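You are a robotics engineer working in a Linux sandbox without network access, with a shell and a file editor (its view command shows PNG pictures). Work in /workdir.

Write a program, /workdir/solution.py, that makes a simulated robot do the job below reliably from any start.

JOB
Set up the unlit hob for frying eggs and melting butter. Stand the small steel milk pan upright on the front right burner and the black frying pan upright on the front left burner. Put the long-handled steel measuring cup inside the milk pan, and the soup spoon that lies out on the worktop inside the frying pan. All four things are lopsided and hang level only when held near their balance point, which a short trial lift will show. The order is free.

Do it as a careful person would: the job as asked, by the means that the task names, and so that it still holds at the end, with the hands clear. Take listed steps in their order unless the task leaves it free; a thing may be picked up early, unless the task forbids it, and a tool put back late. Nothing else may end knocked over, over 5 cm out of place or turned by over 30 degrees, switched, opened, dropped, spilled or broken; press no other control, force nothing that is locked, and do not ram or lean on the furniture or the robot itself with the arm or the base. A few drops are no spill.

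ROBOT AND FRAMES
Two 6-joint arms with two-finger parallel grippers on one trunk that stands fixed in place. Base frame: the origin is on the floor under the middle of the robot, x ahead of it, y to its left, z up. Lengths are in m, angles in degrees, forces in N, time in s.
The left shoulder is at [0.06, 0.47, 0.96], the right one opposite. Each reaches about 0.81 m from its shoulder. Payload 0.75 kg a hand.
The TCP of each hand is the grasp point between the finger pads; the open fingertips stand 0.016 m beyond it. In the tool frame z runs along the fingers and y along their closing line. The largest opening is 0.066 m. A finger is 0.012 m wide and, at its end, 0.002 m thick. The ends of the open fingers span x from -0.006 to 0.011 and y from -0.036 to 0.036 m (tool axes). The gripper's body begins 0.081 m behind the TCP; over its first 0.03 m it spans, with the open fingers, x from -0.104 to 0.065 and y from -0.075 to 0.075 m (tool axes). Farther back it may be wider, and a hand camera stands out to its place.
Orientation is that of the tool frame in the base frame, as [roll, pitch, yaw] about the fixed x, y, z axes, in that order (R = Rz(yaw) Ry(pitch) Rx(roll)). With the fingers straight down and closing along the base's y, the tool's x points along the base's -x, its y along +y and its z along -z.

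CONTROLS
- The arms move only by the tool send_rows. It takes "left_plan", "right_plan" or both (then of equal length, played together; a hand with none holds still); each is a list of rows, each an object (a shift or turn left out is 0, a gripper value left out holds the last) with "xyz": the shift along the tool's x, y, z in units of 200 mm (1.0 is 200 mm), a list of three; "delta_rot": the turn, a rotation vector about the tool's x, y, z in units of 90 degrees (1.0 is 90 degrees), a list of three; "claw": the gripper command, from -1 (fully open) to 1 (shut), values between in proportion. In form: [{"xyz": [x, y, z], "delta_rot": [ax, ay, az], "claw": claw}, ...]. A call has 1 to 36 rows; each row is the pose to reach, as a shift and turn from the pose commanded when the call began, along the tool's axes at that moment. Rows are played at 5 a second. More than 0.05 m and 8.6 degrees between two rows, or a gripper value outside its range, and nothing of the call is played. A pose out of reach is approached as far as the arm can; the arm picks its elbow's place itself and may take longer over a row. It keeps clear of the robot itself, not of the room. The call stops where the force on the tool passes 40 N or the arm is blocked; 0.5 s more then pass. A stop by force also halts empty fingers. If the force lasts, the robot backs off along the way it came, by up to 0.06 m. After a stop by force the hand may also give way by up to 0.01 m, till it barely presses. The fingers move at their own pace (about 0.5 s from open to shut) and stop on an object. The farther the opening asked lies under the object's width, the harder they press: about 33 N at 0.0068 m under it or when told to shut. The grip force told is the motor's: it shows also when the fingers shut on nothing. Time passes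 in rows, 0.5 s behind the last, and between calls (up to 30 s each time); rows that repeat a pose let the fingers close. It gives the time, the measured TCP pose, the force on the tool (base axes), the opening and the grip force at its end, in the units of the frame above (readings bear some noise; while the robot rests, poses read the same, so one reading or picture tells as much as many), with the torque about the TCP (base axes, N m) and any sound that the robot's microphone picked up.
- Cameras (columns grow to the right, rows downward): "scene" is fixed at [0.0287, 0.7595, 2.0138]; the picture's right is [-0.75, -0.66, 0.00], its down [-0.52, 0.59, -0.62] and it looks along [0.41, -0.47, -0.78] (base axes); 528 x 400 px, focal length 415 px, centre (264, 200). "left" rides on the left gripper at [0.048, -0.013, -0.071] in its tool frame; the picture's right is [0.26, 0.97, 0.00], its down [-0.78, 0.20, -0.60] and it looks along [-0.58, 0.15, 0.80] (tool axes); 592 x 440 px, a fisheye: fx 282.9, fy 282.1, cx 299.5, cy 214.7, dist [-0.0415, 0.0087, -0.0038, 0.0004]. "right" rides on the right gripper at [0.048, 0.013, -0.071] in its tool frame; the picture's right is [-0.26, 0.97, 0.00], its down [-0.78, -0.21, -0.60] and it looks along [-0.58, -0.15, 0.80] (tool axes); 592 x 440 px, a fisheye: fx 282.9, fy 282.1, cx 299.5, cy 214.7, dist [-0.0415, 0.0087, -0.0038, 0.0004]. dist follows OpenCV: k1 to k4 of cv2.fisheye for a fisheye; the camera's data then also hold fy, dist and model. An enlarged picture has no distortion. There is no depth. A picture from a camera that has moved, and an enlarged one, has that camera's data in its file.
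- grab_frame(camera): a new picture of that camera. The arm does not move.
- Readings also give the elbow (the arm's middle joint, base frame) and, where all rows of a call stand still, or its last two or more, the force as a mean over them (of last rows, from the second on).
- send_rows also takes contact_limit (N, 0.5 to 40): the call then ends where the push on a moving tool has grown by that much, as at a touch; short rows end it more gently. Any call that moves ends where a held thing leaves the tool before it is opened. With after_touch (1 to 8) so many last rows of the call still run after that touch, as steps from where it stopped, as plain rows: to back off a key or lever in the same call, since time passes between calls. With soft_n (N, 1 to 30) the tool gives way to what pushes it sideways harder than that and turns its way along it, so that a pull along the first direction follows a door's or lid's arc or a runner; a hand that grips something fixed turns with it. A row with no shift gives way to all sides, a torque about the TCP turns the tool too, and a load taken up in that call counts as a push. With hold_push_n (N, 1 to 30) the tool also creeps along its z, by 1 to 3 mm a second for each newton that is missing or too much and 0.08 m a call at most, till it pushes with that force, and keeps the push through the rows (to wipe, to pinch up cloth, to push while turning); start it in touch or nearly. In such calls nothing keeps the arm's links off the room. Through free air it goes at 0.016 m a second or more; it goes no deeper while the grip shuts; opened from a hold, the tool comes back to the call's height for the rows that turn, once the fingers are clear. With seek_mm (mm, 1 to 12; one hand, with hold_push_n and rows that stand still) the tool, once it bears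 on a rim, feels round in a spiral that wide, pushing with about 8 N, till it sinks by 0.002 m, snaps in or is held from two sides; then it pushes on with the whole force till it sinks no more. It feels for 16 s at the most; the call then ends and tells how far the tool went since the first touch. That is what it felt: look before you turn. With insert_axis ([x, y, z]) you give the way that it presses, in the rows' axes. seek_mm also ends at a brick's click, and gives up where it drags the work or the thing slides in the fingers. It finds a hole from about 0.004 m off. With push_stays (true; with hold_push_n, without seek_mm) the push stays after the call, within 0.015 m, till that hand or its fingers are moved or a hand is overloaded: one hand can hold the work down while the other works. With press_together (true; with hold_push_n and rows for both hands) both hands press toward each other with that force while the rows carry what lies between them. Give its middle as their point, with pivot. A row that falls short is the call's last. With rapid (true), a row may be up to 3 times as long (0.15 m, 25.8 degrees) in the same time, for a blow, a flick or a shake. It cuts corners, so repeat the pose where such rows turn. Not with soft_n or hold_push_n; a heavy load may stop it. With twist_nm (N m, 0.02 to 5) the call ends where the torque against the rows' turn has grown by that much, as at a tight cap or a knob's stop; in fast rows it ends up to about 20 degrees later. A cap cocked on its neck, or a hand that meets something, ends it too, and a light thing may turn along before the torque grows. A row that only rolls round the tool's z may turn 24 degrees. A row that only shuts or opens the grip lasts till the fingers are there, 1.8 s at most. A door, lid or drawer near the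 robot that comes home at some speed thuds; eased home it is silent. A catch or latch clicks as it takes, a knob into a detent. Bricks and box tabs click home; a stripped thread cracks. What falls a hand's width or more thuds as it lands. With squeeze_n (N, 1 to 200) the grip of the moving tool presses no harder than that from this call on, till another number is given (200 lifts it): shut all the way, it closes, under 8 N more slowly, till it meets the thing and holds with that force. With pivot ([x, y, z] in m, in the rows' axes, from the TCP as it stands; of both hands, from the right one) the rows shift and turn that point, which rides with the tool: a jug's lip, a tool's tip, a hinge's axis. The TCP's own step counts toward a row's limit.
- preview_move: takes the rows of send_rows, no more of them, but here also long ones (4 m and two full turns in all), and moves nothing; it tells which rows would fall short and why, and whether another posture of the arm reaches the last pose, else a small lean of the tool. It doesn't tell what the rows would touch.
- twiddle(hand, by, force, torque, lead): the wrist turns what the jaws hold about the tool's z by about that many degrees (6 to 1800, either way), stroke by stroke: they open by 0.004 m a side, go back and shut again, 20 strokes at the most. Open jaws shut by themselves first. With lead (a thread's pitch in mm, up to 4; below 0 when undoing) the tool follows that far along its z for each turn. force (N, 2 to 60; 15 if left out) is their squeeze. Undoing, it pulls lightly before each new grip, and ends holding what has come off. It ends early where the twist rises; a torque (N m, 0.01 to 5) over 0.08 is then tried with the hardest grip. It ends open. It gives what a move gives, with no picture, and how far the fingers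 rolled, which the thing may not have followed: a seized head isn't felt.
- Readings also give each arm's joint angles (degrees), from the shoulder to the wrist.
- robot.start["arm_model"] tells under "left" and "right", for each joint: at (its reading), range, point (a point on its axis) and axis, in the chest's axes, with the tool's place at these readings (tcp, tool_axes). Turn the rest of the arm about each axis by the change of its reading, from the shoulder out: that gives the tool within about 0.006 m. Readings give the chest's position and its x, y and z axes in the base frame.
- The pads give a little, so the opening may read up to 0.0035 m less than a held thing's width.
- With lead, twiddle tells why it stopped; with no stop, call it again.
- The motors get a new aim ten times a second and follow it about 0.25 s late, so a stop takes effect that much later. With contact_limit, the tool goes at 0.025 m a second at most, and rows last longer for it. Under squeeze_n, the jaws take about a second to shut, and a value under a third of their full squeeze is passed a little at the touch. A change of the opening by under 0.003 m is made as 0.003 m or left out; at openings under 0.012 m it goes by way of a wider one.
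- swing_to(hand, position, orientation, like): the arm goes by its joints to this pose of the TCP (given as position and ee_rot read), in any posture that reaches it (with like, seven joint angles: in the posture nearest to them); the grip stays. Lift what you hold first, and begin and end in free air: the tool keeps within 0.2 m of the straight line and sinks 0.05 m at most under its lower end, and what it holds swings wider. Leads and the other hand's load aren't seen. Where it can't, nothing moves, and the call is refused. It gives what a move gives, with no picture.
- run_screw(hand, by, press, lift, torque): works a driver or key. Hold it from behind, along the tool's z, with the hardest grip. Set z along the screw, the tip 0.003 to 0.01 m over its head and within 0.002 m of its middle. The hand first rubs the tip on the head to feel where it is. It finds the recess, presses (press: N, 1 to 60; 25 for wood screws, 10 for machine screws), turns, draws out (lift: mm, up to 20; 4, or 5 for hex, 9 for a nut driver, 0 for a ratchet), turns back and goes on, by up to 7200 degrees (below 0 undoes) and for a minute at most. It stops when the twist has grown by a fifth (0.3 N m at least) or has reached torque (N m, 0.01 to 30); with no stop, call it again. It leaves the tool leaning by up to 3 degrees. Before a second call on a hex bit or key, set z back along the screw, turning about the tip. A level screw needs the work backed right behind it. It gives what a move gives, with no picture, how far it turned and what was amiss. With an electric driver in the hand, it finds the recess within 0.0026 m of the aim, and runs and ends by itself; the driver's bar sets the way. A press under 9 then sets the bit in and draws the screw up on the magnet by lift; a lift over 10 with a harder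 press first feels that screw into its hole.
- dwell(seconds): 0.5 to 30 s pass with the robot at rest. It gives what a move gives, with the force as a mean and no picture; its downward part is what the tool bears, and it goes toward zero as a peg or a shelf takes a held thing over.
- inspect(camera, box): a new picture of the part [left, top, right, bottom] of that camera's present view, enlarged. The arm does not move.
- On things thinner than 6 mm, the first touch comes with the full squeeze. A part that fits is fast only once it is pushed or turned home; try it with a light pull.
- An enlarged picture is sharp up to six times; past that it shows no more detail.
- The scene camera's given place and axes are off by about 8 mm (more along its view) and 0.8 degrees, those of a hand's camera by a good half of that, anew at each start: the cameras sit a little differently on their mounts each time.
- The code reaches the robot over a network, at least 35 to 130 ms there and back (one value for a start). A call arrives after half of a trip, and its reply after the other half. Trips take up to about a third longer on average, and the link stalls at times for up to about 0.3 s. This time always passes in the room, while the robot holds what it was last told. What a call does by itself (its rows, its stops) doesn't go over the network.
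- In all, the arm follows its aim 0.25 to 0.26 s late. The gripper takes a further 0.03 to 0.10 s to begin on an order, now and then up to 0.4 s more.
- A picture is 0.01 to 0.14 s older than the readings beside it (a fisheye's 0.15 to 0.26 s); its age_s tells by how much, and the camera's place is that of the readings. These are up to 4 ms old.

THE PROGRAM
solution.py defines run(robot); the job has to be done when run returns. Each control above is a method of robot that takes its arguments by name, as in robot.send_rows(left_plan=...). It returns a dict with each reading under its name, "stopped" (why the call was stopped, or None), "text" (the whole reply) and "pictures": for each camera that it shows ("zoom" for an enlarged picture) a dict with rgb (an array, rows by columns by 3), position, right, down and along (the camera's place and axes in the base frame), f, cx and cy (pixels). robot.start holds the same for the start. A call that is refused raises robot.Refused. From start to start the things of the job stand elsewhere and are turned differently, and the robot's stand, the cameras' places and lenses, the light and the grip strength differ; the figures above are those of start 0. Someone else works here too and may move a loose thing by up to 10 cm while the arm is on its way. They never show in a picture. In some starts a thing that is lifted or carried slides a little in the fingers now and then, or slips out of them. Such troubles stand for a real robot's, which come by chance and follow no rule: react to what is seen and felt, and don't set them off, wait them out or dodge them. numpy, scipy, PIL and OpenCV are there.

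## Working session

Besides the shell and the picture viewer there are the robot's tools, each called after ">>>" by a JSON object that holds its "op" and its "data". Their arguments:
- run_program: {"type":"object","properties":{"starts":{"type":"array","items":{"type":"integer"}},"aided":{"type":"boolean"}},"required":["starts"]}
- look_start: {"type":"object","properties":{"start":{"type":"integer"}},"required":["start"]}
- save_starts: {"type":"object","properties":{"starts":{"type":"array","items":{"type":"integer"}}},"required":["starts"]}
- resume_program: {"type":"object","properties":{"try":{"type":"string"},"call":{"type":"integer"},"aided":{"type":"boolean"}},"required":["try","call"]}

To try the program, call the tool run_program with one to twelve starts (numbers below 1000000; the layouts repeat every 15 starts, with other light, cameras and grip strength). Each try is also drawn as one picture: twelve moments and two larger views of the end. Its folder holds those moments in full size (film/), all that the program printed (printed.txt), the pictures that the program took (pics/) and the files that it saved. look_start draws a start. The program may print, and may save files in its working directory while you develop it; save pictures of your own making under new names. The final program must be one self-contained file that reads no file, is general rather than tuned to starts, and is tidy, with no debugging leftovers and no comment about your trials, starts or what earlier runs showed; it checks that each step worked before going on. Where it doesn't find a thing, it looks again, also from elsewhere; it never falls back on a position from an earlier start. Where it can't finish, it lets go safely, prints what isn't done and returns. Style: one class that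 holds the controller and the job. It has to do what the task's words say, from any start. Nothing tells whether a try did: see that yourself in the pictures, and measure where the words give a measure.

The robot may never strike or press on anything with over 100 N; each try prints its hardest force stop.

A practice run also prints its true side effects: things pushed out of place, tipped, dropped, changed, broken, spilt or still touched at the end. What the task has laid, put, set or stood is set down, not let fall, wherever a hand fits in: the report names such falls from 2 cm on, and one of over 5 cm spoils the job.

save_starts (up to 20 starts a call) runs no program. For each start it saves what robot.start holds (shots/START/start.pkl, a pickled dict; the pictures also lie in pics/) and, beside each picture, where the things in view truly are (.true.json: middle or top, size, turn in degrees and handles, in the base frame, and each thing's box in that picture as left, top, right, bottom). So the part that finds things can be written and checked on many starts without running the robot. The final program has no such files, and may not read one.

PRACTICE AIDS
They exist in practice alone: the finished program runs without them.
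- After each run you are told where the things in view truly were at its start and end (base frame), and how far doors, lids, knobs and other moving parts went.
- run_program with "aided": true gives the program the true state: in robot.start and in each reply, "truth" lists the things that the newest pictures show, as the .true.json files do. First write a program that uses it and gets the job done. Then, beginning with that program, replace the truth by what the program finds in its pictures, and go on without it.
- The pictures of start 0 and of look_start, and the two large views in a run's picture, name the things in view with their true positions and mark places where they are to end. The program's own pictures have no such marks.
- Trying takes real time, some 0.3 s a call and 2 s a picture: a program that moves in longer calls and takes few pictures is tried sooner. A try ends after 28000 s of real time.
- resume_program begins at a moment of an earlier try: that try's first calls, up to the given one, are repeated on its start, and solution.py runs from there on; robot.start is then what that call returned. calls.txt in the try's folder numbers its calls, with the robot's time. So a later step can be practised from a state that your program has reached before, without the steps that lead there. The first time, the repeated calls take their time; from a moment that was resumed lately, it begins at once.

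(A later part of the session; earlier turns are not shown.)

```bash
cd /workdir; cat src/a_geom.py
```

```text
"""Sets up the hob: the two pans go onto the front burners, the cup and the spoon into them.

The scene camera is calibrated on the hob's grate and maps the worktop's speckle. The hand
cameras locate themselves on that map, which calibrates each arm. Things are found by fitting
outline models to the pictures' edges: before they are gripped, while they hang in the hand
and after they are set down. Poses are 4 x 4 matrices in the base frame, in metres.
"""
from itertools import cycle, product
from types import SimpleNamespace

import cv2
import numpy as np
from scipy.ndimage import map_coordinates, maximum_filter, maximum_filter1d
from scipy.optimize import least_squares
from scipy.spatial.transform import Rotation

WORKTOP = 0.910           # height of the worktop
GRATE = 0.957             # height of the pan supports
BURNER_SPAN = 0.225       # from the hob's middle line to a front burner
HOB_PLATE = (-0.175, 0.335, 0.345)    # front, back and half width, from between the front burners
COUNTER_FRONT = -0.275    # the worktop's front edge, from the same place

SIDE = {"left": 1, "right": -1}
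SHOULDER = {"left": np.array([0.06, 0.47, 0.96]), "right": np.array([0.06, -0.47, 0.96])}
ARM_LINK = 0.303          # upper arm, and forearm
HAND_LENGTH = 0.200       # from the wrist to the TCP
FRICTION = np.radians([0, 0.7, 0.2, 0, 0, 0])    # the least lead that each joint needs to turn
EASY_POSTURE = [0, 0, 0, 90, 0, 90, 0]           # joint angles with the elbow up
ROW_UNITS = np.r_[[0.2] * 3, [np.pi / 2] * 3]    # of a row's shift and turn
ROW_RATE = 5              # rows a second
FINGERTIP = 0.016         # beyond the TCP
FULL_OPENING = 0.066
# Sections of a finger, tip first: z, x range, and y range outward from its inner face.
FINGER = ((0.018, (-0.004, 0.011), (-0.002, 0.004)), (-0.006, (-0.008, 0.014), (-0.002, 0.016)),
          (-0.030, (-0.012, 0.016), (-0.002, 0.028)), (-0.045, (-0.014, 0.020), (-0.002, 0.042)),
          (-0.065, (-0.017, 0.021), (-0.002, 0.044)), (-0.085, (-0.020, 0.022), (-0.002, 0.045)))

MAP_STEP = 0.0015
MAP_CORNER = np.array([0.12, -1.20])
MAP_SIZE = (600, 1600)
UP = np.array([0.0, 0.0, 1.0])

# Each thing is a round bowl with a handle along +x; its origin lies under the bowl's middle.
# rim and floor: (radius, height). handle: (x, height, half width, half thickness) along it.
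SHAPES = {
    "frying pan": dict(rim=(0.1227, 0.043), floor=(0.097, 0.004), handle=(
        (0.145, 0.042, 0.0098, 0.007), (0.190, 0.051, 0.0117, 0.008),
        (0.230, 0.059, 0.0133, 0.009), (0.268, 0.066, 0.0129, 0.009))),
    "milk pan": dict(rim=(0.0694, 0.0713), floor=(0.065, 0.003), handle=(
        (0.090, 0.056, 0.0110, 0.009), (0.130, 0.068, 0.0123, 0.010),
        (0.170, 0.079, 0.0150, 0.012), (0.205, 0.090, 0.0140, 0.012))),
    "measuring cup": dict(rim=(0.040, 0.052), floor=(0.0358, 0.0015), handle=(
        (0.046, 0.0513, 0.0088, 0.0005), (0.080, 0.0514, 0.0087, 0.0005),
        (0.116, 0.0516, 0.0105, 0.0005))),
    "soup spoon": dict(rim=(0.0233, 0.0145), floor=None, handle=(
        (0.028, 0.0160, 0.0032, 0.001), (0.050, 0.0170, 0.0030, 0.001),
        (0.085, 0.0102, 0.0044, 0.001), (0.115, 0.0040, 0.0055, 0.001),
        (0.148, 0.0015, 0.0062, 0.001))),
}
RIM, FLOOR, HANDLE = 0, 1, 2
# Scores of an outline on the pictures' edges.
TRACKED = 0.25            # enough for a thing that is expected right there
FOUND = 0.42              # enough for one that may be anywhere
CERTAIN = 0.55            # no other pose needs to be tried

# The play of a fit along and about three axes: a thing that stands, leans, or hangs in the fingers.
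RESTING = (0.02, 0.02, 1e-6, 1e-6, 1e-6, 0.2)
RELATIVE = (0.01, 0.01, 0.001, 1e-6, 1e-6, 0.1)
LEANING = (0.01, 0.01, 0.005, 0.1, 0.1, 0.2)
HANGING = (0.0017, 0.001, 0.0013, 0.018, 0.04, 0.035)
# How a thing may have shifted in the fingers: slid down, drooped or twisted (degrees).
TWISTS = [(0, 0, twist) for twist in (0, 5, -5, 10, -10)]
SLIPS = [(0, 12, 0), (0, -12, 0), (0.012, 0, 0), (0.024, 0, 0),
         (0, 25, 0), (0, -25, 0), (0, 40, 0), (0, -40, 0)]


# ---------------------------------------------------------------- poses

def make_pose(position=(0, 0, 0), rotation=np.eye(3)):
    pose = np.eye(4)
    pose[:3, :3], pose[:3, 3] = rotation, position
    return pose


def turn(vector):
    return Rotation.from_rotvec(vector).as_matrix()


def level_pose(x, y, z, yaw):
    return make_pose((x, y, z), turn(yaw * UP))


def apply(pose, points):
    return np.asarray(points) @ pose[:3, :3].T + pose[:3, 3]


def nudge(pose, step):
    """The pose shifted by step[:3] and turned about its own origin by step[3:], in base axes."""
    return make_pose(pose[:3, 3] + step[:3], turn(step[3:]) @ pose[:3, :3])


def gap(start, end):
    """The step that nudges start onto end."""
    spin = Rotation.from_matrix(end[:3, :3] @ start[:3, :3].T).as_rotvec()
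    return np.r_[end[:3, 3] - start[:3, 3], spin]


def step_lengths(poses, radius):
    """How far each pose is from the next, with a turn counted at this radius."""
    steps = np.array([gap(a, b) for a, b in zip(poses, poses[1:])])
    shifts, turns = np.linalg.norm(steps[:, :3], axis=1), np.linalg.norm(steps[:, 3:], axis=1)
    return np.maximum(shifts, radius * turns)


def raised(pose, height):
    return nudge(pose, np.r_[height * UP, 0, 0, 0])


def backed(pose, distance):
    """A hand's pose drawn back along its fingers."""
    return pose @ make_pose(-distance * UP)


def unit(vectors):
    return vectors / (np.linalg.norm(vectors, axis=-1, keepdims=True) + 1e-12)


def heading(angle):
    return np.array([np.cos(angle), np.sin(angle), 0.0])


def yaw_of(pose):
    return np.arctan2(pose[1, 0], pose[0, 0])


def tilt_of(pose):
    """How far a thing leans from upright, in degrees."""
    return np.degrees(np.arccos(np.clip(pose[2, 2], -1, 1)))


def hand_pose(position, yaw=0.0, lean=0.0):
    """Fingers down, the camera facing `yaw`, the fingers leaning that way by `lean` (degrees)."""
    angles = [180, lean, 180 + yaw]
    return make_pose(position, Rotation.from_euler("xyz", angles, degrees=True).as_matrix())


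# ---------------------------------------------------------------- pictures

def make_view(picture):
    """A picture as log brightness, with its camera and a mask of the usable pixels."""
    u, _, vt = np.linalg.svd(np.array([picture[k] for k in ("right", "down", "along")]).T)
    grey = np.log(picture["rgb"].astype(np.float32).mean(axis=2) + 12)
    clear = np.zeros(grey.shape, np.float32)
    clear[3:-3, 3:-3] = 1
    return SimpleNamespace(
        pose=make_pose(picture["position"], u @ vt), grey=grey, clear=clear, edges=None,
        focal=np.array([picture["f"], picture.get("fy", picture["f"])]),
        centre=np.array([picture["cx"], picture["cy"]]) - 0.5,
        dist=picture["dist"] if picture.get("model") == "fisheye" else None)


def copy_view(view, **changes):
    return SimpleNamespace(**{**vars(view), **changes})


def project(view, points, pose=None):
    pose = view.pose if pose is None else pose
    local = (np.asarray(points) - pose[:3, 3]) @ pose[:3, :3]
    if view.dist is None:
        scale = 1 / np.maximum(local[..., 2], 1e-3)
    else:
        radius = np.hypot(local[..., 0], local[..., 1]) + 1e-9
        angle = np.arctan2(radius, local[..., 2])
        scale = angle * np.polyval(np.r_[view.dist[::-1], 1], angle ** 2) / radius
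    return local[..., :2] * scale[..., None] * view.focal + view.centre


def sample(image, pixels):
    return map_coordinates(image, [pixels[..., 1], pixels[..., 0]], order=1)


def blur(image, sigma):
    return cv2.GaussianBlur(image, (0, 0), sigma)


def plan_view(view, corner, size, step, plane):
    """The view as seen from above on a plane (rows along x), and where it is usable."""
    axes = [corner[k] + step * (np.arange(2 * size[k]) - 0.5) / 2 for k in (0, 1)]
    x, y = np.meshgrid(*axes, indexing="ij")
    pixels = project(view, apply(plane, np.dstack([x, y, np.zeros_like(x)]))).astype(np.float32)
    grey = cv2.remap(view.grey, pixels, None, cv2.INTER_LINEAR, borderMode=cv2.BORDER_REPLICATE)
    clear = cv2.remap(view.clear, pixels, None, cv2.INTER_LINEAR)
    return [cv2.resize(image, (size[1], size[0]), interpolation=cv2.INTER_AREA)
            for image in (grey, clear)]


def speckle(view, corner, size):
    """The worktop's fine pattern in plan view, with even contrast."""
    grey, clear = plan_view(view, corner, size, MAP_STEP, make_pose(WORKTOP * UP))
    detail = blur(grey, 1.0) - blur(grey, 3.0)
    return clear * detail / np.sqrt(blur(detail ** 2, 5.0) + 0.015 ** 2)


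def vertex(before, peak, after):
    """Where a parabola through three values is highest, in steps from the middle one."""
    return 0.5 * (before - after) / np.minimum(before - 2 * peak + after, -1e-6)


def best_shift(area, patch):
    """Where a patch lies in a larger area, in cells from its middle; None if nowhere."""
    scores = cv2.matchTemplate(area, patch, cv2.TM_CCOEFF_NORMED)
    _, peak, _, (j, i) = cv2.minMaxLoc(scores)
    if peak < 0.45 or min(i, j) == 0 or max(i, j) == len(scores) - 1:
        return None
    fine = vertex(*scores[i - 1:i + 2, j]), vertex(*scores[i, j - 1:j + 2])
    return np.array([i, j]) + fine - len(scores) // 2


def edge_field(grey, sigma):
    """Cosine and sine of twice the gradient's angle; both fade where there is no edge."""
    smooth = blur(grey, sigma)
    across = cv2.Sobel(smooth, cv2.CV_32F, 1, 0) / 8
    down = cv2.Sobel(smooth, cv2.CV_32F, 0, 1) / 8
    power = across ** 2 + down ** 2 + 0.012 ** 2
    return (across ** 2 - down ** 2) / power, 2 * across * down / power


def hide(view, points):
    """Masks the part of a view that the hull of these points covers."""
    pixels = np.clip(project(view, points), -5000, 5000).astype(np.int32)
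    cv2.fillConvexPoly(view.clear, cv2.convexHull(pixels), 0)


def finger_sections(opening):
    """Corners of both fingers in the tool frame, by finger and section."""
    return np.array([[[(x, side * (opening / 2 + y), z) for x in xs for y in ys]
                      for z, xs, ys in FINGER] for side in (-1, 1)])


# ---------------------------------------------------------------- outline models

def make_outline(pieces):
    """Joins (points, tangents, signed half width, half thickness, part) pieces."""
    points, tangents = (np.vstack([piece[k] for piece in pieces]) for k in (0, 1))
    width, thickness, part = (
        np.concatenate([np.broadcast_to(piece[k], len(piece[0])) for piece in pieces])
        for k in (2, 3, 4))
    return SimpleNamespace(points=points, tangents=tangents, width=width, thickness=thickness,
                           part=part, rim=None)


def bar(start, end, widths, thicknesses, count):
    """The two edges of a bar, or the single one of a bar without width."""
    share = (np.arange(count) + 0.5) / count
    points = np.array(start) + np.outer(share, np.subtract(end, start))
    tangents = np.tile(unit(np.subtract(end, start)), (count, 1))
    width, thickness = (np.interp(share, (0, 1), ends) for ends in (widths, thicknesses))
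    return [(points, tangents, side * width, thickness, HANDLE)
            for side in ((-1, 1) if width.any() else (1,))]


def circle(radius, height, count=24):
    angles = np.linspace(0, 2 * np.pi, count, endpoint=False)
    return np.c_[radius * np.cos(angles), radius * np.sin(angles), np.full(count, height)]


def thing_outline(shape):
    pieces = []
    for part, ring, count in ((RIM, shape["rim"], 72), (FLOOR, shape["floor"], 36)):
        if ring:
            points = circle(*ring, count)
            pieces.append((points, unit(np.cross(UP, points)), 0.0, 0.0, part))
    for a, b in zip(shape["handle"], shape["handle"][1:]):
        pieces += bar((a[0], 0, a[1]), (b[0], 0, b[1]), (a[2], b[2]), (a[3], b[3]), 8)
    outline = make_outline(pieces)
    outline.rim = shape["rim"]
    return outline


def hob_outline():
    """The bars of the pan supports and the edges of the plate, from between the front burners."""
    front, _, half = HOB_PLATE
    frame, arm, plate = (0.0333, 0.0046), (0.0420, 0.0052), (0.0072, 0.0)    # height, radius
    lines = [(-0.063, -0.08, -0.063, 0.08, frame), (-0.05, 0, 0.05, 0, arm), (0.2, 0, 0.28, 0, arm),
             (front, -0.32, front, 0.32, plate)]
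    for s in (-1, 1):
        y = s * BURNER_SPAN
        lines += [(-0.105, s * 0.145, -0.105, s * 0.305, frame),
                  (-0.085, s * 0.3265, 0.2, s * 0.3265, frame),
                  (0.125, s * 0.07, 0.125, s * 0.095, arm),
                  (-0.165, s * half, -0.12, s * half, plate)]
        for x in (0.0, 0.215):
            lines += [(x, y - 0.09, x, y - 0.05, arm), (x, y + 0.05, x, y + 0.09, arm),
                      (x - 0.09, y, x - 0.05, y, arm), (x + 0.05, y, x + 0.085, y, arm)]
    pieces = []
    for x0, y0, x1, y1, (z, radius) in lines:
        count = int(np.hypot(x1 - x0, y1 - y0) / 0.012) + 2
        pieces += bar((x0, y0, z), (x1, y1, z), (radius, radius), (radius, radius), count)
    return make_outline(pieces)


def silhouette(view, outline, pose, camera=None):
    """Pixels and normals of an outline at this pose, and which of its points can be seen."""
    camera = view.pose if camera is None else camera
    points = outline.points
    sight = (camera[:3, 3] - pose[:3, 3]) @ pose[:3, :3] - points
    aside = unit(np.cross(outline.tangents, sight))
    upright = aside[:, 2] ** 2
    half = np.sqrt(outline.width ** 2 * (1 - upright) + outline.thickness ** 2 * upright)
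    edge = points + aside * (half * np.sign(outline.width))[:, None]
    pixels = project(view, apply(pose, edge), camera)
    along = unit(project(view, apply(pose, edge + 1e-4 * outline.tangents), camera) - pixels)
    seen = sample(view.clear, pixels) > 0.5
    if outline.rim:
        radius, height = outline.rim
        rise = (height - points[:, 2]) / np.maximum(sight[:, 2], 1e-3)
        inside = np.linalg.norm((points + sight * rise[:, None])[:, :2], axis=1) < radius - 0.004
        seen &= inside | (outline.part != FLOOR)
    return pixels, np.c_[-along[:, 1], along[:, 0]], seen


def nearest_edges(view, pixels, normals, reach):
    """The strongest edge within `reach` pixels along each normal, and its strength."""
    offsets = np.arange(-reach - 1, reach + 1.01, 0.5)
    lines = pixels[:, None] + normals[:, None] * offsets[:, None]
    along = np.c_[normals[:, 1], -normals[:, 0]][:, None]
    profile = np.mean([sample(view.grey, lines + k * along) for k in range(-3, 4)], axis=0)
    slope, offsets = np.abs(profile[:, 3:] - profile[:, :-3]), offsets[:-3] + 0.75
    best = (slope * np.exp(-0.5 * (offsets / reach) ** 2)).argmax(axis=1)
    best, index = np.clip(best, 1, len(offsets) - 2), np.arange(len(best))
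    before, peak, after = (slope[index, best + k] for k in (-1, 0, 1))
    fine = np.clip(0.5 * vertex(before, peak, after), -0.5, 0.5)
    return pixels + normals * (offsets[best] + fine)[:, None], peak


def edge_support(view, outline, pose):
    """How well an edge runs along each point of the outline (-1 to 1), and if it is seen."""
    if view.edges is None:
        view.edges = [blur(part, 1.0) for part in edge_field(view.grey, 0.8)]
    pixels, normals, seen = silhouette(view, outline, pose)
    cos, sin = (sample(part, pixels) for part in view.edges)
    nx, ny = normals.T
    return seen * (cos * (nx ** 2 - ny ** 2) + sin * 2 * nx * ny), seen


def match_score(views, outline, pose):
    """How well both the rim and the handle show at this pose: about 0 for chance, 1 at best."""
    support, seen = np.sum([edge_support(view, outline, pose) for view in views], axis=0)
    rim, handle = (support[part].sum() / (seen[part].sum() + 0.15 * part.sum())
                   for part in (outline.part == RIM, outline.part == HANDLE))
    return float(np.sqrt(max(rim, 0) * max(handle, 0)))


def visible_score(views, outline, pose):
    """How well whatever can be seen of a thing shows at this pose, on the same scale."""
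    support, seen = np.sum([edge_support(view, outline, pose) for view in views], axis=(0, 2))
    return float(support / (seen + 10))


def fit_outline(views, outline, pose, slack, reaches=(10, 6, 3, 2), pivot=None):
    """Moves the pose onto the pictures' edges; `slack` is its play in the pivot's axes."""
    pivot = make_pose(pose[:3, 3]) if pivot is None else pivot
    carried, step = np.linalg.inv(pivot) @ pose, np.zeros(6)

    def moved(trial):
        return pivot @ nudge(np.eye(4), trial * slack) @ carried

    for reach in reaches:
        targets = []
        for view in views:
            pixels, normals, seen = silhouette(view, outline, moved(step))
            edges, strength = nearest_edges(view, pixels, normals, reach)
            targets.append((edges, normals * (seen * np.clip(strength / 0.12, 0, 1))[:, None]))

        def misfit(trial):
            errors = [((silhouette(view, outline, moved(trial))[0] - edges) * normals).sum(axis=1)
                      for view, (edges, normals) in zip(views, targets)]
            return np.r_[soften(np.concatenate(errors), reach / 3), trial]

        step = least_squares(misfit, step, max_nfev=8).x
    return moved(step)


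def fit_hanging(views, outline, hand, seat, just_lifted):
    """Fits a thing in the fingers: its score, its pose, and if it has left this seat in them.

    A thing that was just lifted has often twisted, so then every twist is tried.
    """
    upward, best = hand[2, :3], (-1.0, None, False)
    for tried, (slide, droop, twist) in enumerate(TWISTS + SLIPS, 1):
        spin = np.radians(twist * upward + (0, droop, 0))
        guess = hand @ make_pose(-slide * upward, turn(spin)) @ seat
        pose = fit_outline(views, outline, guess, HANGING, (12, 7, 4, 2), hand)
        handicap = 0.08 if slide or droop else 0.02 if twist else 0.0
        score = visible_score(views, outline, pose) - handicap
        if score > best[0] and (score >= FOUND or not handicap):
            best = score, pose, handicap > 0
        if best[0] > CERTAIN and (tried >= len(TWISTS) or not just_lifted):
            break
    return best


def soften(errors, scale):
    """Residuals whose squares grow only by the logarithm beyond `scale`, to blunt outliers."""
    return np.sign(errors) * scale * np.sqrt(np.log1p((errors / scale) ** 2))


def ring_candidates(views, shape, low, high, plane):
    """Scores and places, best first, where a thing's rim may stand between corners of a plane."""
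    radius, height = shape["rim"]
    step = 0.002
    margin = int(radius / step) + 4
    corner = np.asarray(low) - margin * step
    size = np.ceil((np.asarray(high) - low) / step).astype(int) + 2 * margin
    down, across = np.mgrid[-margin:margin + 1, -margin:margin + 1].astype(np.float32)
    ring = np.exp(-0.5 * (np.hypot(down, across) - radius / step) ** 2)
    ring /= ring.sum()
    angle = 2 * np.arctan2(down, across)
    support = seen = 0
    for view in views:
        grey, clear = plan_view(view, corner, size, step, plane @ make_pose(height * UP))
        cos, sin = edge_field(grey, 0.8)
        support += (cv2.filter2D(cos * clear, -1, ring * np.cos(angle))
                    + cv2.filter2D(sin * clear, -1, ring * np.sin(angle)))
        seen += cv2.filter2D(clear, -1, ring)
    score = (support / (seen + 0.3))[margin:-margin, margin:-margin]
    peaks = np.argwhere((score == maximum_filter(score, 9)) & (score > 0.05))
    return [(score[i, j], plane @ make_pose((low[0] + step * i, low[1] + step * j, 0)))
            for i, j in sorted(peaks, key=lambda peak: -score[tuple(peak)])]


def point_handle(views, outline, place, pitch):
    """The pose at this place whose handle, raised by `pitch`, runs best along the edges."""
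    def above_chance(pose):
        support, seen = np.sum([edge_support(view, outline, pose) for view in views], axis=0)
        handle = outline.part == HANDLE
        return support[handle].sum() / np.sqrt(seen[handle].sum() + 10)

    return max((place @ make_pose(rotation=turn(yaw * UP) @ turn([0, -pitch, 0]))
                for yaw in np.radians(np.arange(0, 360, 2))), key=above_chance)


def search_outline(views, shape, outline, low, high, planes, pitch=0.0, possible=lambda _: True):
    """The likeliest poses of a thing on these planes between two corners, with their scores."""
    rings = [ring for plane in planes for ring in ring_candidates(views, shape, low, high, plane)
             if possible(ring[1])]
    rings.sort(key=lambda ring: -ring[0])
    guesses = [point_handle(views, outline, place, pitch)
               for _, place in rings[:8 + len(planes) // 3]]
    guesses.sort(key=lambda pose: -match_score(views, outline, pose))
    fits = []
    for guess in guesses[:3 + len(planes) // 15]:
        if tilt_of(guess) < 1:
            pose, handicap = fit_outline(views, outline, guess, RESTING, (4, 2.5, 2)), 0.0
        else:
            pose, handicap = fit_outline(views, outline, guess, LEANING), 0.06
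        fits.append((match_score(views, outline, pose) - handicap, pose))
    return fits


def spot_hob(view, bars, scale):
    """The pose at which the hob's bars, enlarged by `scale`, best cover a view's dark ridges."""
    step, corner, size, half = 0.004, np.array([-0.1, -0.8]), (330, 400), 105
    grey, _ = plan_view(view, corner, size, step, make_pose((GRATE - 0.008) * UP))
    depth = np.minimum(cv2.morphologyEx(blur(grey, 0.7), cv2.MORPH_BLACKHAT, np.ones((7, 7))), 0.3)
    ridges = blur(depth, 1.0) - blur(depth, 5.0)
    matches = []
    for yaw in np.radians(np.arange(-10, 10.1, 1.0)):
        cells = apply(level_pose(0, 0, 0, yaw), scale * bars)[:, :2] / step
        template = np.zeros((2 * half + 1, 2 * half + 1), np.float32)
        template[tuple((cells.round().astype(int) + half).T)] = 1
        _, score, _, (j, i) = cv2.minMaxLoc(cv2.matchTemplate(ridges, template, cv2.TM_CCORR))
        matches.append((score, *(corner + step * (np.array([i, j]) + half)), yaw))
    _, x, y, yaw = max(matches)
    return level_pose(x, y, WORKTOP, yaw)


def fit_hob(view, outline, scale):
    """Fits the hob and the camera, from where the hob seems `scale` times its size.

    Gives the score of the fit, the camera's pose and the hob's.
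    """
    bars = outline.points[outline.width > 0]
    spotted = spot_hob(view, bars, scale)
    seeming = project(view, apply(spotted, bars * (scale, scale, 1)))
    slack = np.r_[[0.008] * 3, [np.radians(0.8)] * 3, 0.1, 0.1, np.radians(2)]

    def unpack(trial):
        *shift, x, y, yaw = trial * slack
        return nudge(view.pose, shift), level_pose(*spotted[:3, 3] + (x, y, 0), yaw)

    def coarse_misfit(trial):
        camera, hob = unpack(trial)
        return np.r_[0.3 * (project(view, apply(hob, bars), camera) - seeming).ravel(), trial]

    def misfit(trial):
        camera, hob = unpack(trial)
        errors = ((silhouette(view, outline, hob, camera)[0] - edges) * normals).sum(axis=1)
        return np.r_[2 * soften(errors * (strength > 0.1), reach / 4), trial]

    best = least_squares(coarse_misfit, np.r_[np.zeros(8), yaw_of(spotted) / slack[8]]).x
    for reach in (8, 5, 3, 2, 2):
        camera, hob = unpack(best)
        pixels, normals, _ = silhouette(view, outline, hob, camera)
        edges, strength = nearest_edges(view, pixels, normals, reach)
        best = least_squares(misfit, best).x
    camera, hob = unpack(best)
    return edge_support(copy_view(view, pose=camera), outline, hob)[0].mean(), camera, hob
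```

```bash
cd /workdir; cat src/a_plan.py src/c_plan.py
```

```text
# ---------------------------------------------------------------- reach, room and grasps

# What a hand or its load must keep off, in the hob's frame: x range, y range, top.
SUPPORTS = (-0.110, 0.335, -0.332, 0.332, GRATE - WORKTOP)
HOB_BLOCKS = np.array([
    SUPPORTS,
    (-0.175, 0.335, -0.345, 0.345, 0.009),      # the plate
    (-0.160, -0.110, -0.160, 0.160, 0.032)])    # the knobs
BACK_BLOCKS = np.array([
    (0.180, 0.600, 0.300, 1.300, 0.250),        # the back of the worktop, where tall things stand
    (0.120, 0.600, -1.300, -0.360, 0.250),
    (0.055, 0.600, -1.300, -0.620, 0.300),
    (0.335, 0.600, -1.300, 1.300, 1.000)])      # the wall

# The hand that handles each thing, and the pan that each small thing goes into.
HAND = {"frying pan": "left", "soup spoon": "left", "milk pan": "right", "measuring cup": "right"}
HOLDER = {"soup spoon": "frying pan", "measuring cup": "milk pan"}
# How a small thing rests in its pan, as height and pitch: the cup's handle lies on the rim.
IN_PAN = {"soup spoon": (0.0, 0.0), "measuring cup": (0.0056, np.radians(9))}
# About where each thing balances, from its bowl's middle toward its handle.
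BALANCE = {"frying pan": 0.045, "milk pan": 0.035, "measuring cup": 0.025, "soup spoon": 0.045}

# From where a hand looks over its side: x from the worktop's edge, y, z, yaw and lean.
SURVEY = ((0.0, 0.42, 1.14, 0, 0), (0.0, 0.70, 1.14, 0, 0), (0.11, 0.72, 1.11, -80, 0),
          (0.16, 0.60, 1.10, 0, 30), (0.14, 0.45, 1.12, 80, 15))
SIDESTEPS = (0.0, -0.05, 0.06)    # outward, so that each survey looks from other places

STAND_OFF = 0.065             # from a grasp, where the hand stops to look
TRIAL_LIFT = 0.025            # its height, at which a load also arrives over its place
LEG = 0.04                    # a load is carried this far between two looks at it
MARGIN = 0.018                # and keeps this far from everything
LEVELLING = np.radians(12)    # the most that the hand turns to set a drooping load level
MOST_COST = 14.0              # of a plan that is still carried out


def things_of(hand):
    return [name for name in HAND if HAND[name] == hand]


def hop_height(name):
    """How high over its goal a thing arrives: clear of the support, or of its pan's rim."""
    return TRIAL_LIFT + (SHAPES[HOLDER[name]]["rim"][1] - 0.005 if name in HOLDER else 0)


def leaning_planes(hob, side):
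    """The planes in which a thing may lean on the front, the corner or this side of the hob."""
    for (front, _, _, half, top), leans in zip(HOB_BLOCKS, (range(5, 41, 5), (5, 11))):
        corner = hob @ make_pose((front, side * half, top))
        for downhill in map(heading, side * np.radians(np.linspace(90, 180, 7))):
            for lean in np.radians(leans):
                tipped = corner @ make_pose(rotation=turn(lean * np.cross(UP, downhill)))
                yield tipped @ np.linalg.inv(corner) @ make_pose((WORKTOP + top) * UP)


def ramp(value, low, high):
    return np.maximum((value - low) / (high - low), 0)


def angle_between(a, b):
    return np.degrees(np.arccos(np.clip((a * b).sum(axis=-1), -1, 1)))


def arm_axes(hand, poses):
    """For poses of the hand: the wrist from the shoulder, and the axes of the joints up to it."""
    pointing = poses[..., :3, 2]
    wrist = poses[..., :3, 3] - HAND_LENGTH * pointing - SHOULDER[hand]
    outward, across = unit(wrist), unit(np.cross(UP, wrist))
    bend = np.arccos(np.minimum(np.linalg.norm(wrist, axis=-1, keepdims=True) / (2 * ARM_LINK), 1))
    forearm = np.cos(bend) * outward - np.sin(bend) * np.cross(outward, across)
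    return wrist, across, forearm, unit(np.cross(forearm, pointing))


def arm_strain(hand, poses):
    """How near each pose of the hand is to the arm's limits: 0 at ease, 1 at a limit."""
    wrist, across, forearm, hinge = arm_axes(hand, poses)
    pitch = angle_between(forearm, poses[..., :3, 2])
    return np.max([ramp(np.linalg.norm(wrist, axis=-1), 0.53, 0.595),
                   ramp(np.linalg.norm(wrist[..., :2], axis=-1), 0.22, 0.12),
                   ramp(pitch, 105, 122), ramp(pitch, 40, 15),
                   ramp(angle_between(hinge, across), 50, 110),
                   ramp(angle_between(hinge, poses[..., :3, 1]), 120, 165)], axis=0)


def strain_cost(hand, poses):
    strain = arm_strain(hand, poses).max()
    return 1.5 * strain ** 2 + 3 * ramp(strain, 1.0, 1.15) if strain < 1.15 else np.inf


def error_model(hand, pose, camera=None):
    """The 6 x 15 matrix that turns an arm's errors into the error of its TCP, or of its camera."""
    wrist, across, forearm, hinge = arm_axes(hand, pose)
    point = (pose if camera is None else camera)[:3, 3] - SHOULDER[hand]
    joints = ((0, UP), (0, across), (wrist - ARM_LINK * forearm, across),
              (wrist, forearm), (wrist, hinge), (wrist, pose[:3, 2]))
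    columns = np.array([np.r_[np.cross(axis, point - spot), axis] for spot, axis in joints]).T
    mount = np.kron(np.eye(2), pose[:3, :3]) * (camera is not None)
    return np.hstack([columns, mount, np.eye(6)[:, :3]])


def hand_points(opening):
    """Points on the fingers, the gripper's body and its camera, in the tool frame."""
    sections = finger_sections(opening)[:, :5]
    fingers = [(sections[:, :-1] + share * np.diff(sections, axis=1)).reshape(-1, 3)
               for share in (0, 0.25, 0.5, 0.75)]
    body = [(x, y, z) for x in np.linspace(-0.104, 0.065, 10) for y in np.linspace(-0.075, 0.075, 9)
            for z in (-0.081, -0.111) if z > -0.1 or abs(y) > 0.07 or not -0.1 < x < 0.06]
    camera = [(x, y, z) for x, z in ((0.065, -0.058), (0.05, -0.069))
              for y in np.linspace(-0.035, 0.035, 6)]
    return np.vstack(fingers + [body, camera])


def approach_points(opening):
    """The hand's points all along the last stretch to a grasp."""
    return np.vstack([hand_points(opening) - back * UP for back in (0, 0.02, 0.04, 0.06)])


def thing_points(shape):
    """Points on the rim, the foot and the underside of the handle, in the thing's frame."""
    x, z, _, thickness = np.array(shape["handle"]).T
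    along = np.linspace(x[0], x[-1] + 0.01, 12)
    foot = shape["floor"][0] if shape["floor"] else 0.005
    return np.vstack([circle(*shape["rim"], 36), circle(foot, 0, 36),
                      np.c_[along, np.zeros(12), np.interp(along, x, z - thickness)]])


def line_distance(points, corners):
    """From points in a plane to a chain of straight lines."""
    distances = []
    for start, end in zip(corners, corners[1:]):
        line = np.subtract(end, start)
        share = np.clip((points - start) @ line / (line @ line), 0, 1)
        distances.append(np.linalg.norm(points - start - share[..., None] * line, axis=-1))
    return np.min(distances, axis=0)


def thing_distance(shape, pose, points):
    x, y, z = np.moveaxis(apply(np.linalg.inv(pose), points), -1, 0)
    foot = shape["floor"][0] if shape["floor"] else 0.005
    bowl = line_distance(np.stack([np.hypot(x, y), z], -1), [(0, 0), (foot, 0), shape["rim"]])
    handle = np.array(shape["handle"])
    spine = np.vstack([(shape["rim"][0], handle[0, 1]), handle[:, :2], handle[-1, :2] + (0.005, 0)])
    width, thickness = handle[:, 2:].max(axis=0)
    aside = np.maximum(np.abs(y) - width + thickness, 0)
    return np.minimum(bowl, np.hypot(line_distance(np.stack([x, z], -1), spine), aside) - thickness)


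def block_distance(blocks, hob, points):
    """From points to the nearest of these blocks; negative inside."""
    x, y, z = np.moveaxis(apply(np.linalg.inv(hob), points)[..., None], -2, 0)
    x0, x1, y0, y1, top = blocks.T
    outside = np.array([np.maximum(x0 - x, x - x1), np.maximum(y0 - y, y - y1), z - top])
    distances = np.linalg.norm(np.maximum(outside, 0), axis=0) + np.minimum(outside.max(axis=0), 0)
    return distances.min(axis=-1)


def glide(start, end, spin, count):
    """Poses along a straight line that turn by `spin` about the vertical on the way."""
    rest = gap(start, nudge(end, np.r_[0, 0, 0, -spin * UP]))
    shares = np.linspace(0, 1, count)[:, None]
    poses = np.tile(np.eye(4), (count, 1, 1))
    poses[:, :3, 3] = start[:3, 3] + shares * rest[:3]
    poses[:, :3, :3] = turn(shares * spin * UP) @ turn(shares * rest[3:]) @ start[:3, :3]
    return poses


def legs_of(way):
    """Splits a way into stretches of about one LEG."""
    lengths = step_lengths(way, 0.15)
    marks = (np.cumsum(lengths) - lengths / 2) // LEG
    return [way[1:][marks == mark] for mark in np.unique(marks)]


def spins_between(start, end):
    """The two ways round from one pose to another, as angles about the vertical."""
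    (xx, xy), (yx, yy) = (end[:3, :3] @ start[:3, :3].T)[:2, :2]
    spin = np.arctan2(yx - xy, xx + yy)
    return spin, spin - np.copysign(2 * np.pi, spin)


def make_grasp(contact, axes, depth, openings, cost):
    """A grasp in the thing's frame whose fingertips reach `depth` beyond the point of contact.

    `openings` are those of the fingers as they come, as they hold and as they leave.
    """
    pose = make_pose(contact + (depth - FINGERTIP) * axes[:, 2], axes)
    return SimpleNamespace(pose=pose, contact=contact, cost=cost,
                           opening=openings[0], width=openings[1], release=openings[2])


def wall_grasps(radius, height, slope, depth, release, azimuths, leans):
    """Pinches of a bowl's wall at these angles from the handle, leaning along the wall."""
    grasps, slope = [], np.radians(slope)
    for outward in map(heading, np.radians(azimuths)):
        down = -np.sin(slope) * outward - np.cos(slope) * UP
        contact = radius * outward + height * UP + (depth - 0.012) * down
        for closing in np.outer((-1, 1), np.cos(slope) * outward - np.sin(slope) * UP):
            axes = np.c_[np.cross(closing, down), closing, down]
            grasps += [make_grasp(contact, axes @ turn([0, -np.radians(lean), 0]), 0.012,
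                                  (0.028, 0.003, release), abs(lean) / 100) for lean in leans]
    return grasps


def handle_grasps(x, height, width, depth, leans):
    """Pinches of a handle's edges, with the camera facing the bowl or the handle's end."""
    contact, openings = np.array([x, 0, height]), (0.038, width, width + 0.013)
    return [make_grasp(contact, hand_pose(contact, yaw, lean)[:3, :3], depth - abs(lean) / 7000,
                       openings, abs(lean) / 100 + (yaw == 0) * 0.2)
            for yaw in (180, 0) for lean in leans]


def all_grasps():
    """For each thing, the grasps that the open hand can take without meeting the thing itself."""
    leans = (0, 15, 25, 35)
    grasps = {
        "frying pan": wall_grasps(0.1227, 0.043, 33, 0.036, 0.028,
                                  (-60, -45, -35, 35, 45, 60), (0,)),
        "milk pan": wall_grasps(0.067, 0.0713, 0, 0.042, 0.028,
                                (-150, -135, -50, 45, 60, 75, 90, 110, 130, 150, 180), leans),
        "measuring cup": [
            *wall_grasps(0.039, 0.052, 3, 0.026, 0.018, (-90, -70, -50, 50, 70, 90), leans),
            *handle_grasps(0.059, 0.0513, 0.017, 0.023, (-15, *leans)),
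            *handle_grasps(0.100, 0.0515, 0.018, 0.023, (-15, *leans))],
        "soup spoon": handle_grasps(0.050, 0.017, 0.006, 0.014, leans),
    }
    for name, shape in SHAPES.items():
        for grasp in grasps[name]:
            grasp.lever = np.linalg.norm(grasp.contact[:2] - (BALANCE[name], 0))
        grasps[name] = [grasp for grasp in grasps[name] if thing_distance(
            shape, np.linalg.inv(grasp.pose), approach_points(grasp.opening)).min() > 0.002]
    return grasps

    # ------------------------------------------------------------ planning

    def clearance(self, points, ignore=(), blocks=HOB_BLOCKS):
        """For each set of points, how far it keeps from these blocks and from the things."""
        distances = [thing_distance(SHAPES[name], pose, points)
                     for name, pose in self.things.items() if name not in ignore]
        return np.min(distances + [block_distance(blocks, self.hob, points)], axis=0).min(axis=-1)

    def crowding(self, points):
        """The cost of coming near the tall things at the back; over 1 inside their zone."""
        return ramp(block_distance(BACK_BLOCKS, self.hob, points).min(), MARGIN, 0)

    def cargo(self, name):
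        """A thing together with whatever lies in it."""
        inward, radius = np.linalg.inv(self.things[name]), SHAPES[name]["rim"][0]
        return [name] + [other for other in HOLDER if HOLDER[other] == name and other in self.things
                         and np.linalg.norm(apply(inward, self.things[other][:3, 3])) < radius]

    def burner(self, hand):
        return self.hob @ make_pose((0, SIDE[hand] * BURNER_SPAN, GRATE - WORKTOP))

    def goals(self, name, grasp):
        """The poses in which a thing may end, each with a cost."""
        hand = HAND[name]
        if name not in HOLDER:
            # With the handle over a bar of the support, a lopsided pan stands firmest.
            return [(self.burner(hand) @ level_pose(0, 0, 0, np.radians(yaw * SIDE[hand])), cost)
                    for yaw, cost in ((90, 0.0), (180, 0.1), (0, 0.3), (-90, 0.3))]
        floor = self.things[HOLDER[name]] @ make_pose(SHAPES[HOLDER[name]]["floor"][1] * UP)
        if name == "soup spoon":
            (x, y), yaws = (-0.0645, 0), range(0, 360, 15)
        else:
            # The cup stands off the middle to leave room for fingers that reach into the pan.
            aside = 0.012 if grasp.contact[0] < 0.08 else 0.0
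            (x, y), yaws = -aside * unit(grasp.contact[:2]), range(45, 316, 15)
        height, pitch = IN_PAN[name]
        inside = make_pose((x, y, height), turn([0, -pitch, 0]))
        return [(floor @ level_pose(0, 0, 0, np.radians(yaw)) @ inside, 0.0) for yaw in yaws]

    def route(self, start, end, spin, points, ignore=(), blocks=HOB_BLOCKS, margin=MARGIN):
        """A low way from start to end: the straight line, raised where points come too near."""
        distance = np.linalg.norm(gap(start, end)[:2])
        line = glide(start, end, spin, int(max(distance / 0.02, abs(spin) / 0.1)) + 3)
        swept = np.array([apply(pose, points) for pose in line])
        lifts = np.zeros(len(line))
        for lift in np.arange(0, 0.16, 0.01):
            lifts[self.clearance(swept + lift * UP, ignore, blocks) < margin] = lift + 0.01
        heights = maximum_filter1d(line[:, 2, 3] + lifts, 5)
        rising, falling = np.maximum.accumulate(heights), np.maximum.accumulate(heights[::-1])[::-1]
        line[:, 2, 3] = np.minimum(rising, falling)
        return line

    def gripping_pose(self, name, grasp):
        """The hand's pose for a grasp, with the open fingertips clear of the worktop."""
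        thing = self.things[name]
        if name == "soup spoon":    # it may lie rolled: the fingers meet it half way
            neck, roll = make_pose(grasp.contact), np.arcsin(thing[2, 1])
            thing = thing @ neck @ make_pose(rotation=turn([-roll / 2, 0, 0])) @ np.linalg.inv(neck)
        tips = apply(thing @ grasp.pose, finger_sections(grasp.opening)[:, 0])
        return raised(thing @ grasp.pose, max(WORKTOP - tips[..., 2].min(), 0))

    def tightness(self, gripping, thing, opening, ignore):
        """The cost of the open hand's nearness to all else on the last stretch to a thing."""
        points = apply(gripping, approach_points(opening))
        # What the thing stands on is no obstacle.
        points[..., 2] = np.maximum(points[..., 2], thing[2, 3] + 0.02)
        room = self.clearance(points, ignore)
        return ramp(room, 0.014, 0.003) + 2 * self.crowding(points) if room > 0.003 else np.inf

    def options(self, name):
        """Every grasp that the arm can reach, with every goal and way round and a rough cost."""
        hand, start = HAND[name], self.things[name]
        for grasp in self.grasps[name]:
            gripping = self.gripping_pose(name, grasp)
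            at_start = np.array([gripping, backed(gripping, STAND_OFF)])
            base = grasp.cost + 10 * grasp.lever
            base += self.tightness(gripping, start, grasp.opening, [name])
            if base + strain_cost(hand, at_start) == np.inf:
                continue
            for goal, cost in self.goals(name, grasp):
                for spin in spins_between(start, goal):
                    way = glide(raised(start, 0.05), raised(goal, hop_height(name)), spin, 12)
                    poses = np.concatenate([at_start, way @ grasp.pose, [goal @ grasp.pose]])
                    total = base + cost + strain_cost(hand, poses) + 0.15 * abs(spin)
                    yield SimpleNamespace(grasp=grasp, goal=goal, spin=spin, cost=total)

    def plan(self, name):
        """The best option once the room at the goal and the way there are counted in, or None."""
        start, hop, cargo = raised(self.things[name], 0.02), hop_height(name), self.cargo(name)
        best, limit = None, MOST_COST
        for option in sorted(self.options(name), key=lambda option: option.cost):
            if option.cost >= limit:
                break
            grasp, goal = option.grasp, option.goal
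            option.cost += self.tightness(goal @ grasp.pose, goal, grasp.release, cargo)
            if option.cost >= limit:
                continue
            points = np.r_[thing_points(SHAPES[name]), apply(grasp.pose, hand_points(grasp.width))]
            way = self.route(start, raised(goal, hop), option.spin, points, cargo)
            extra_height = max(way[:, 2, 3].max() - goal[2, 3] - hop, 0)
            option.cost += (5 * extra_height + 2 * ramp(extra_height, 0.05, 0.1)
                            + 2 * self.crowding(np.array([apply(pose, points) for pose in way])))
            if option.cost < limit and strain_cost(HAND[name], way @ grasp.pose) < np.inf:
                best, limit = option, option.cost
        return best
```

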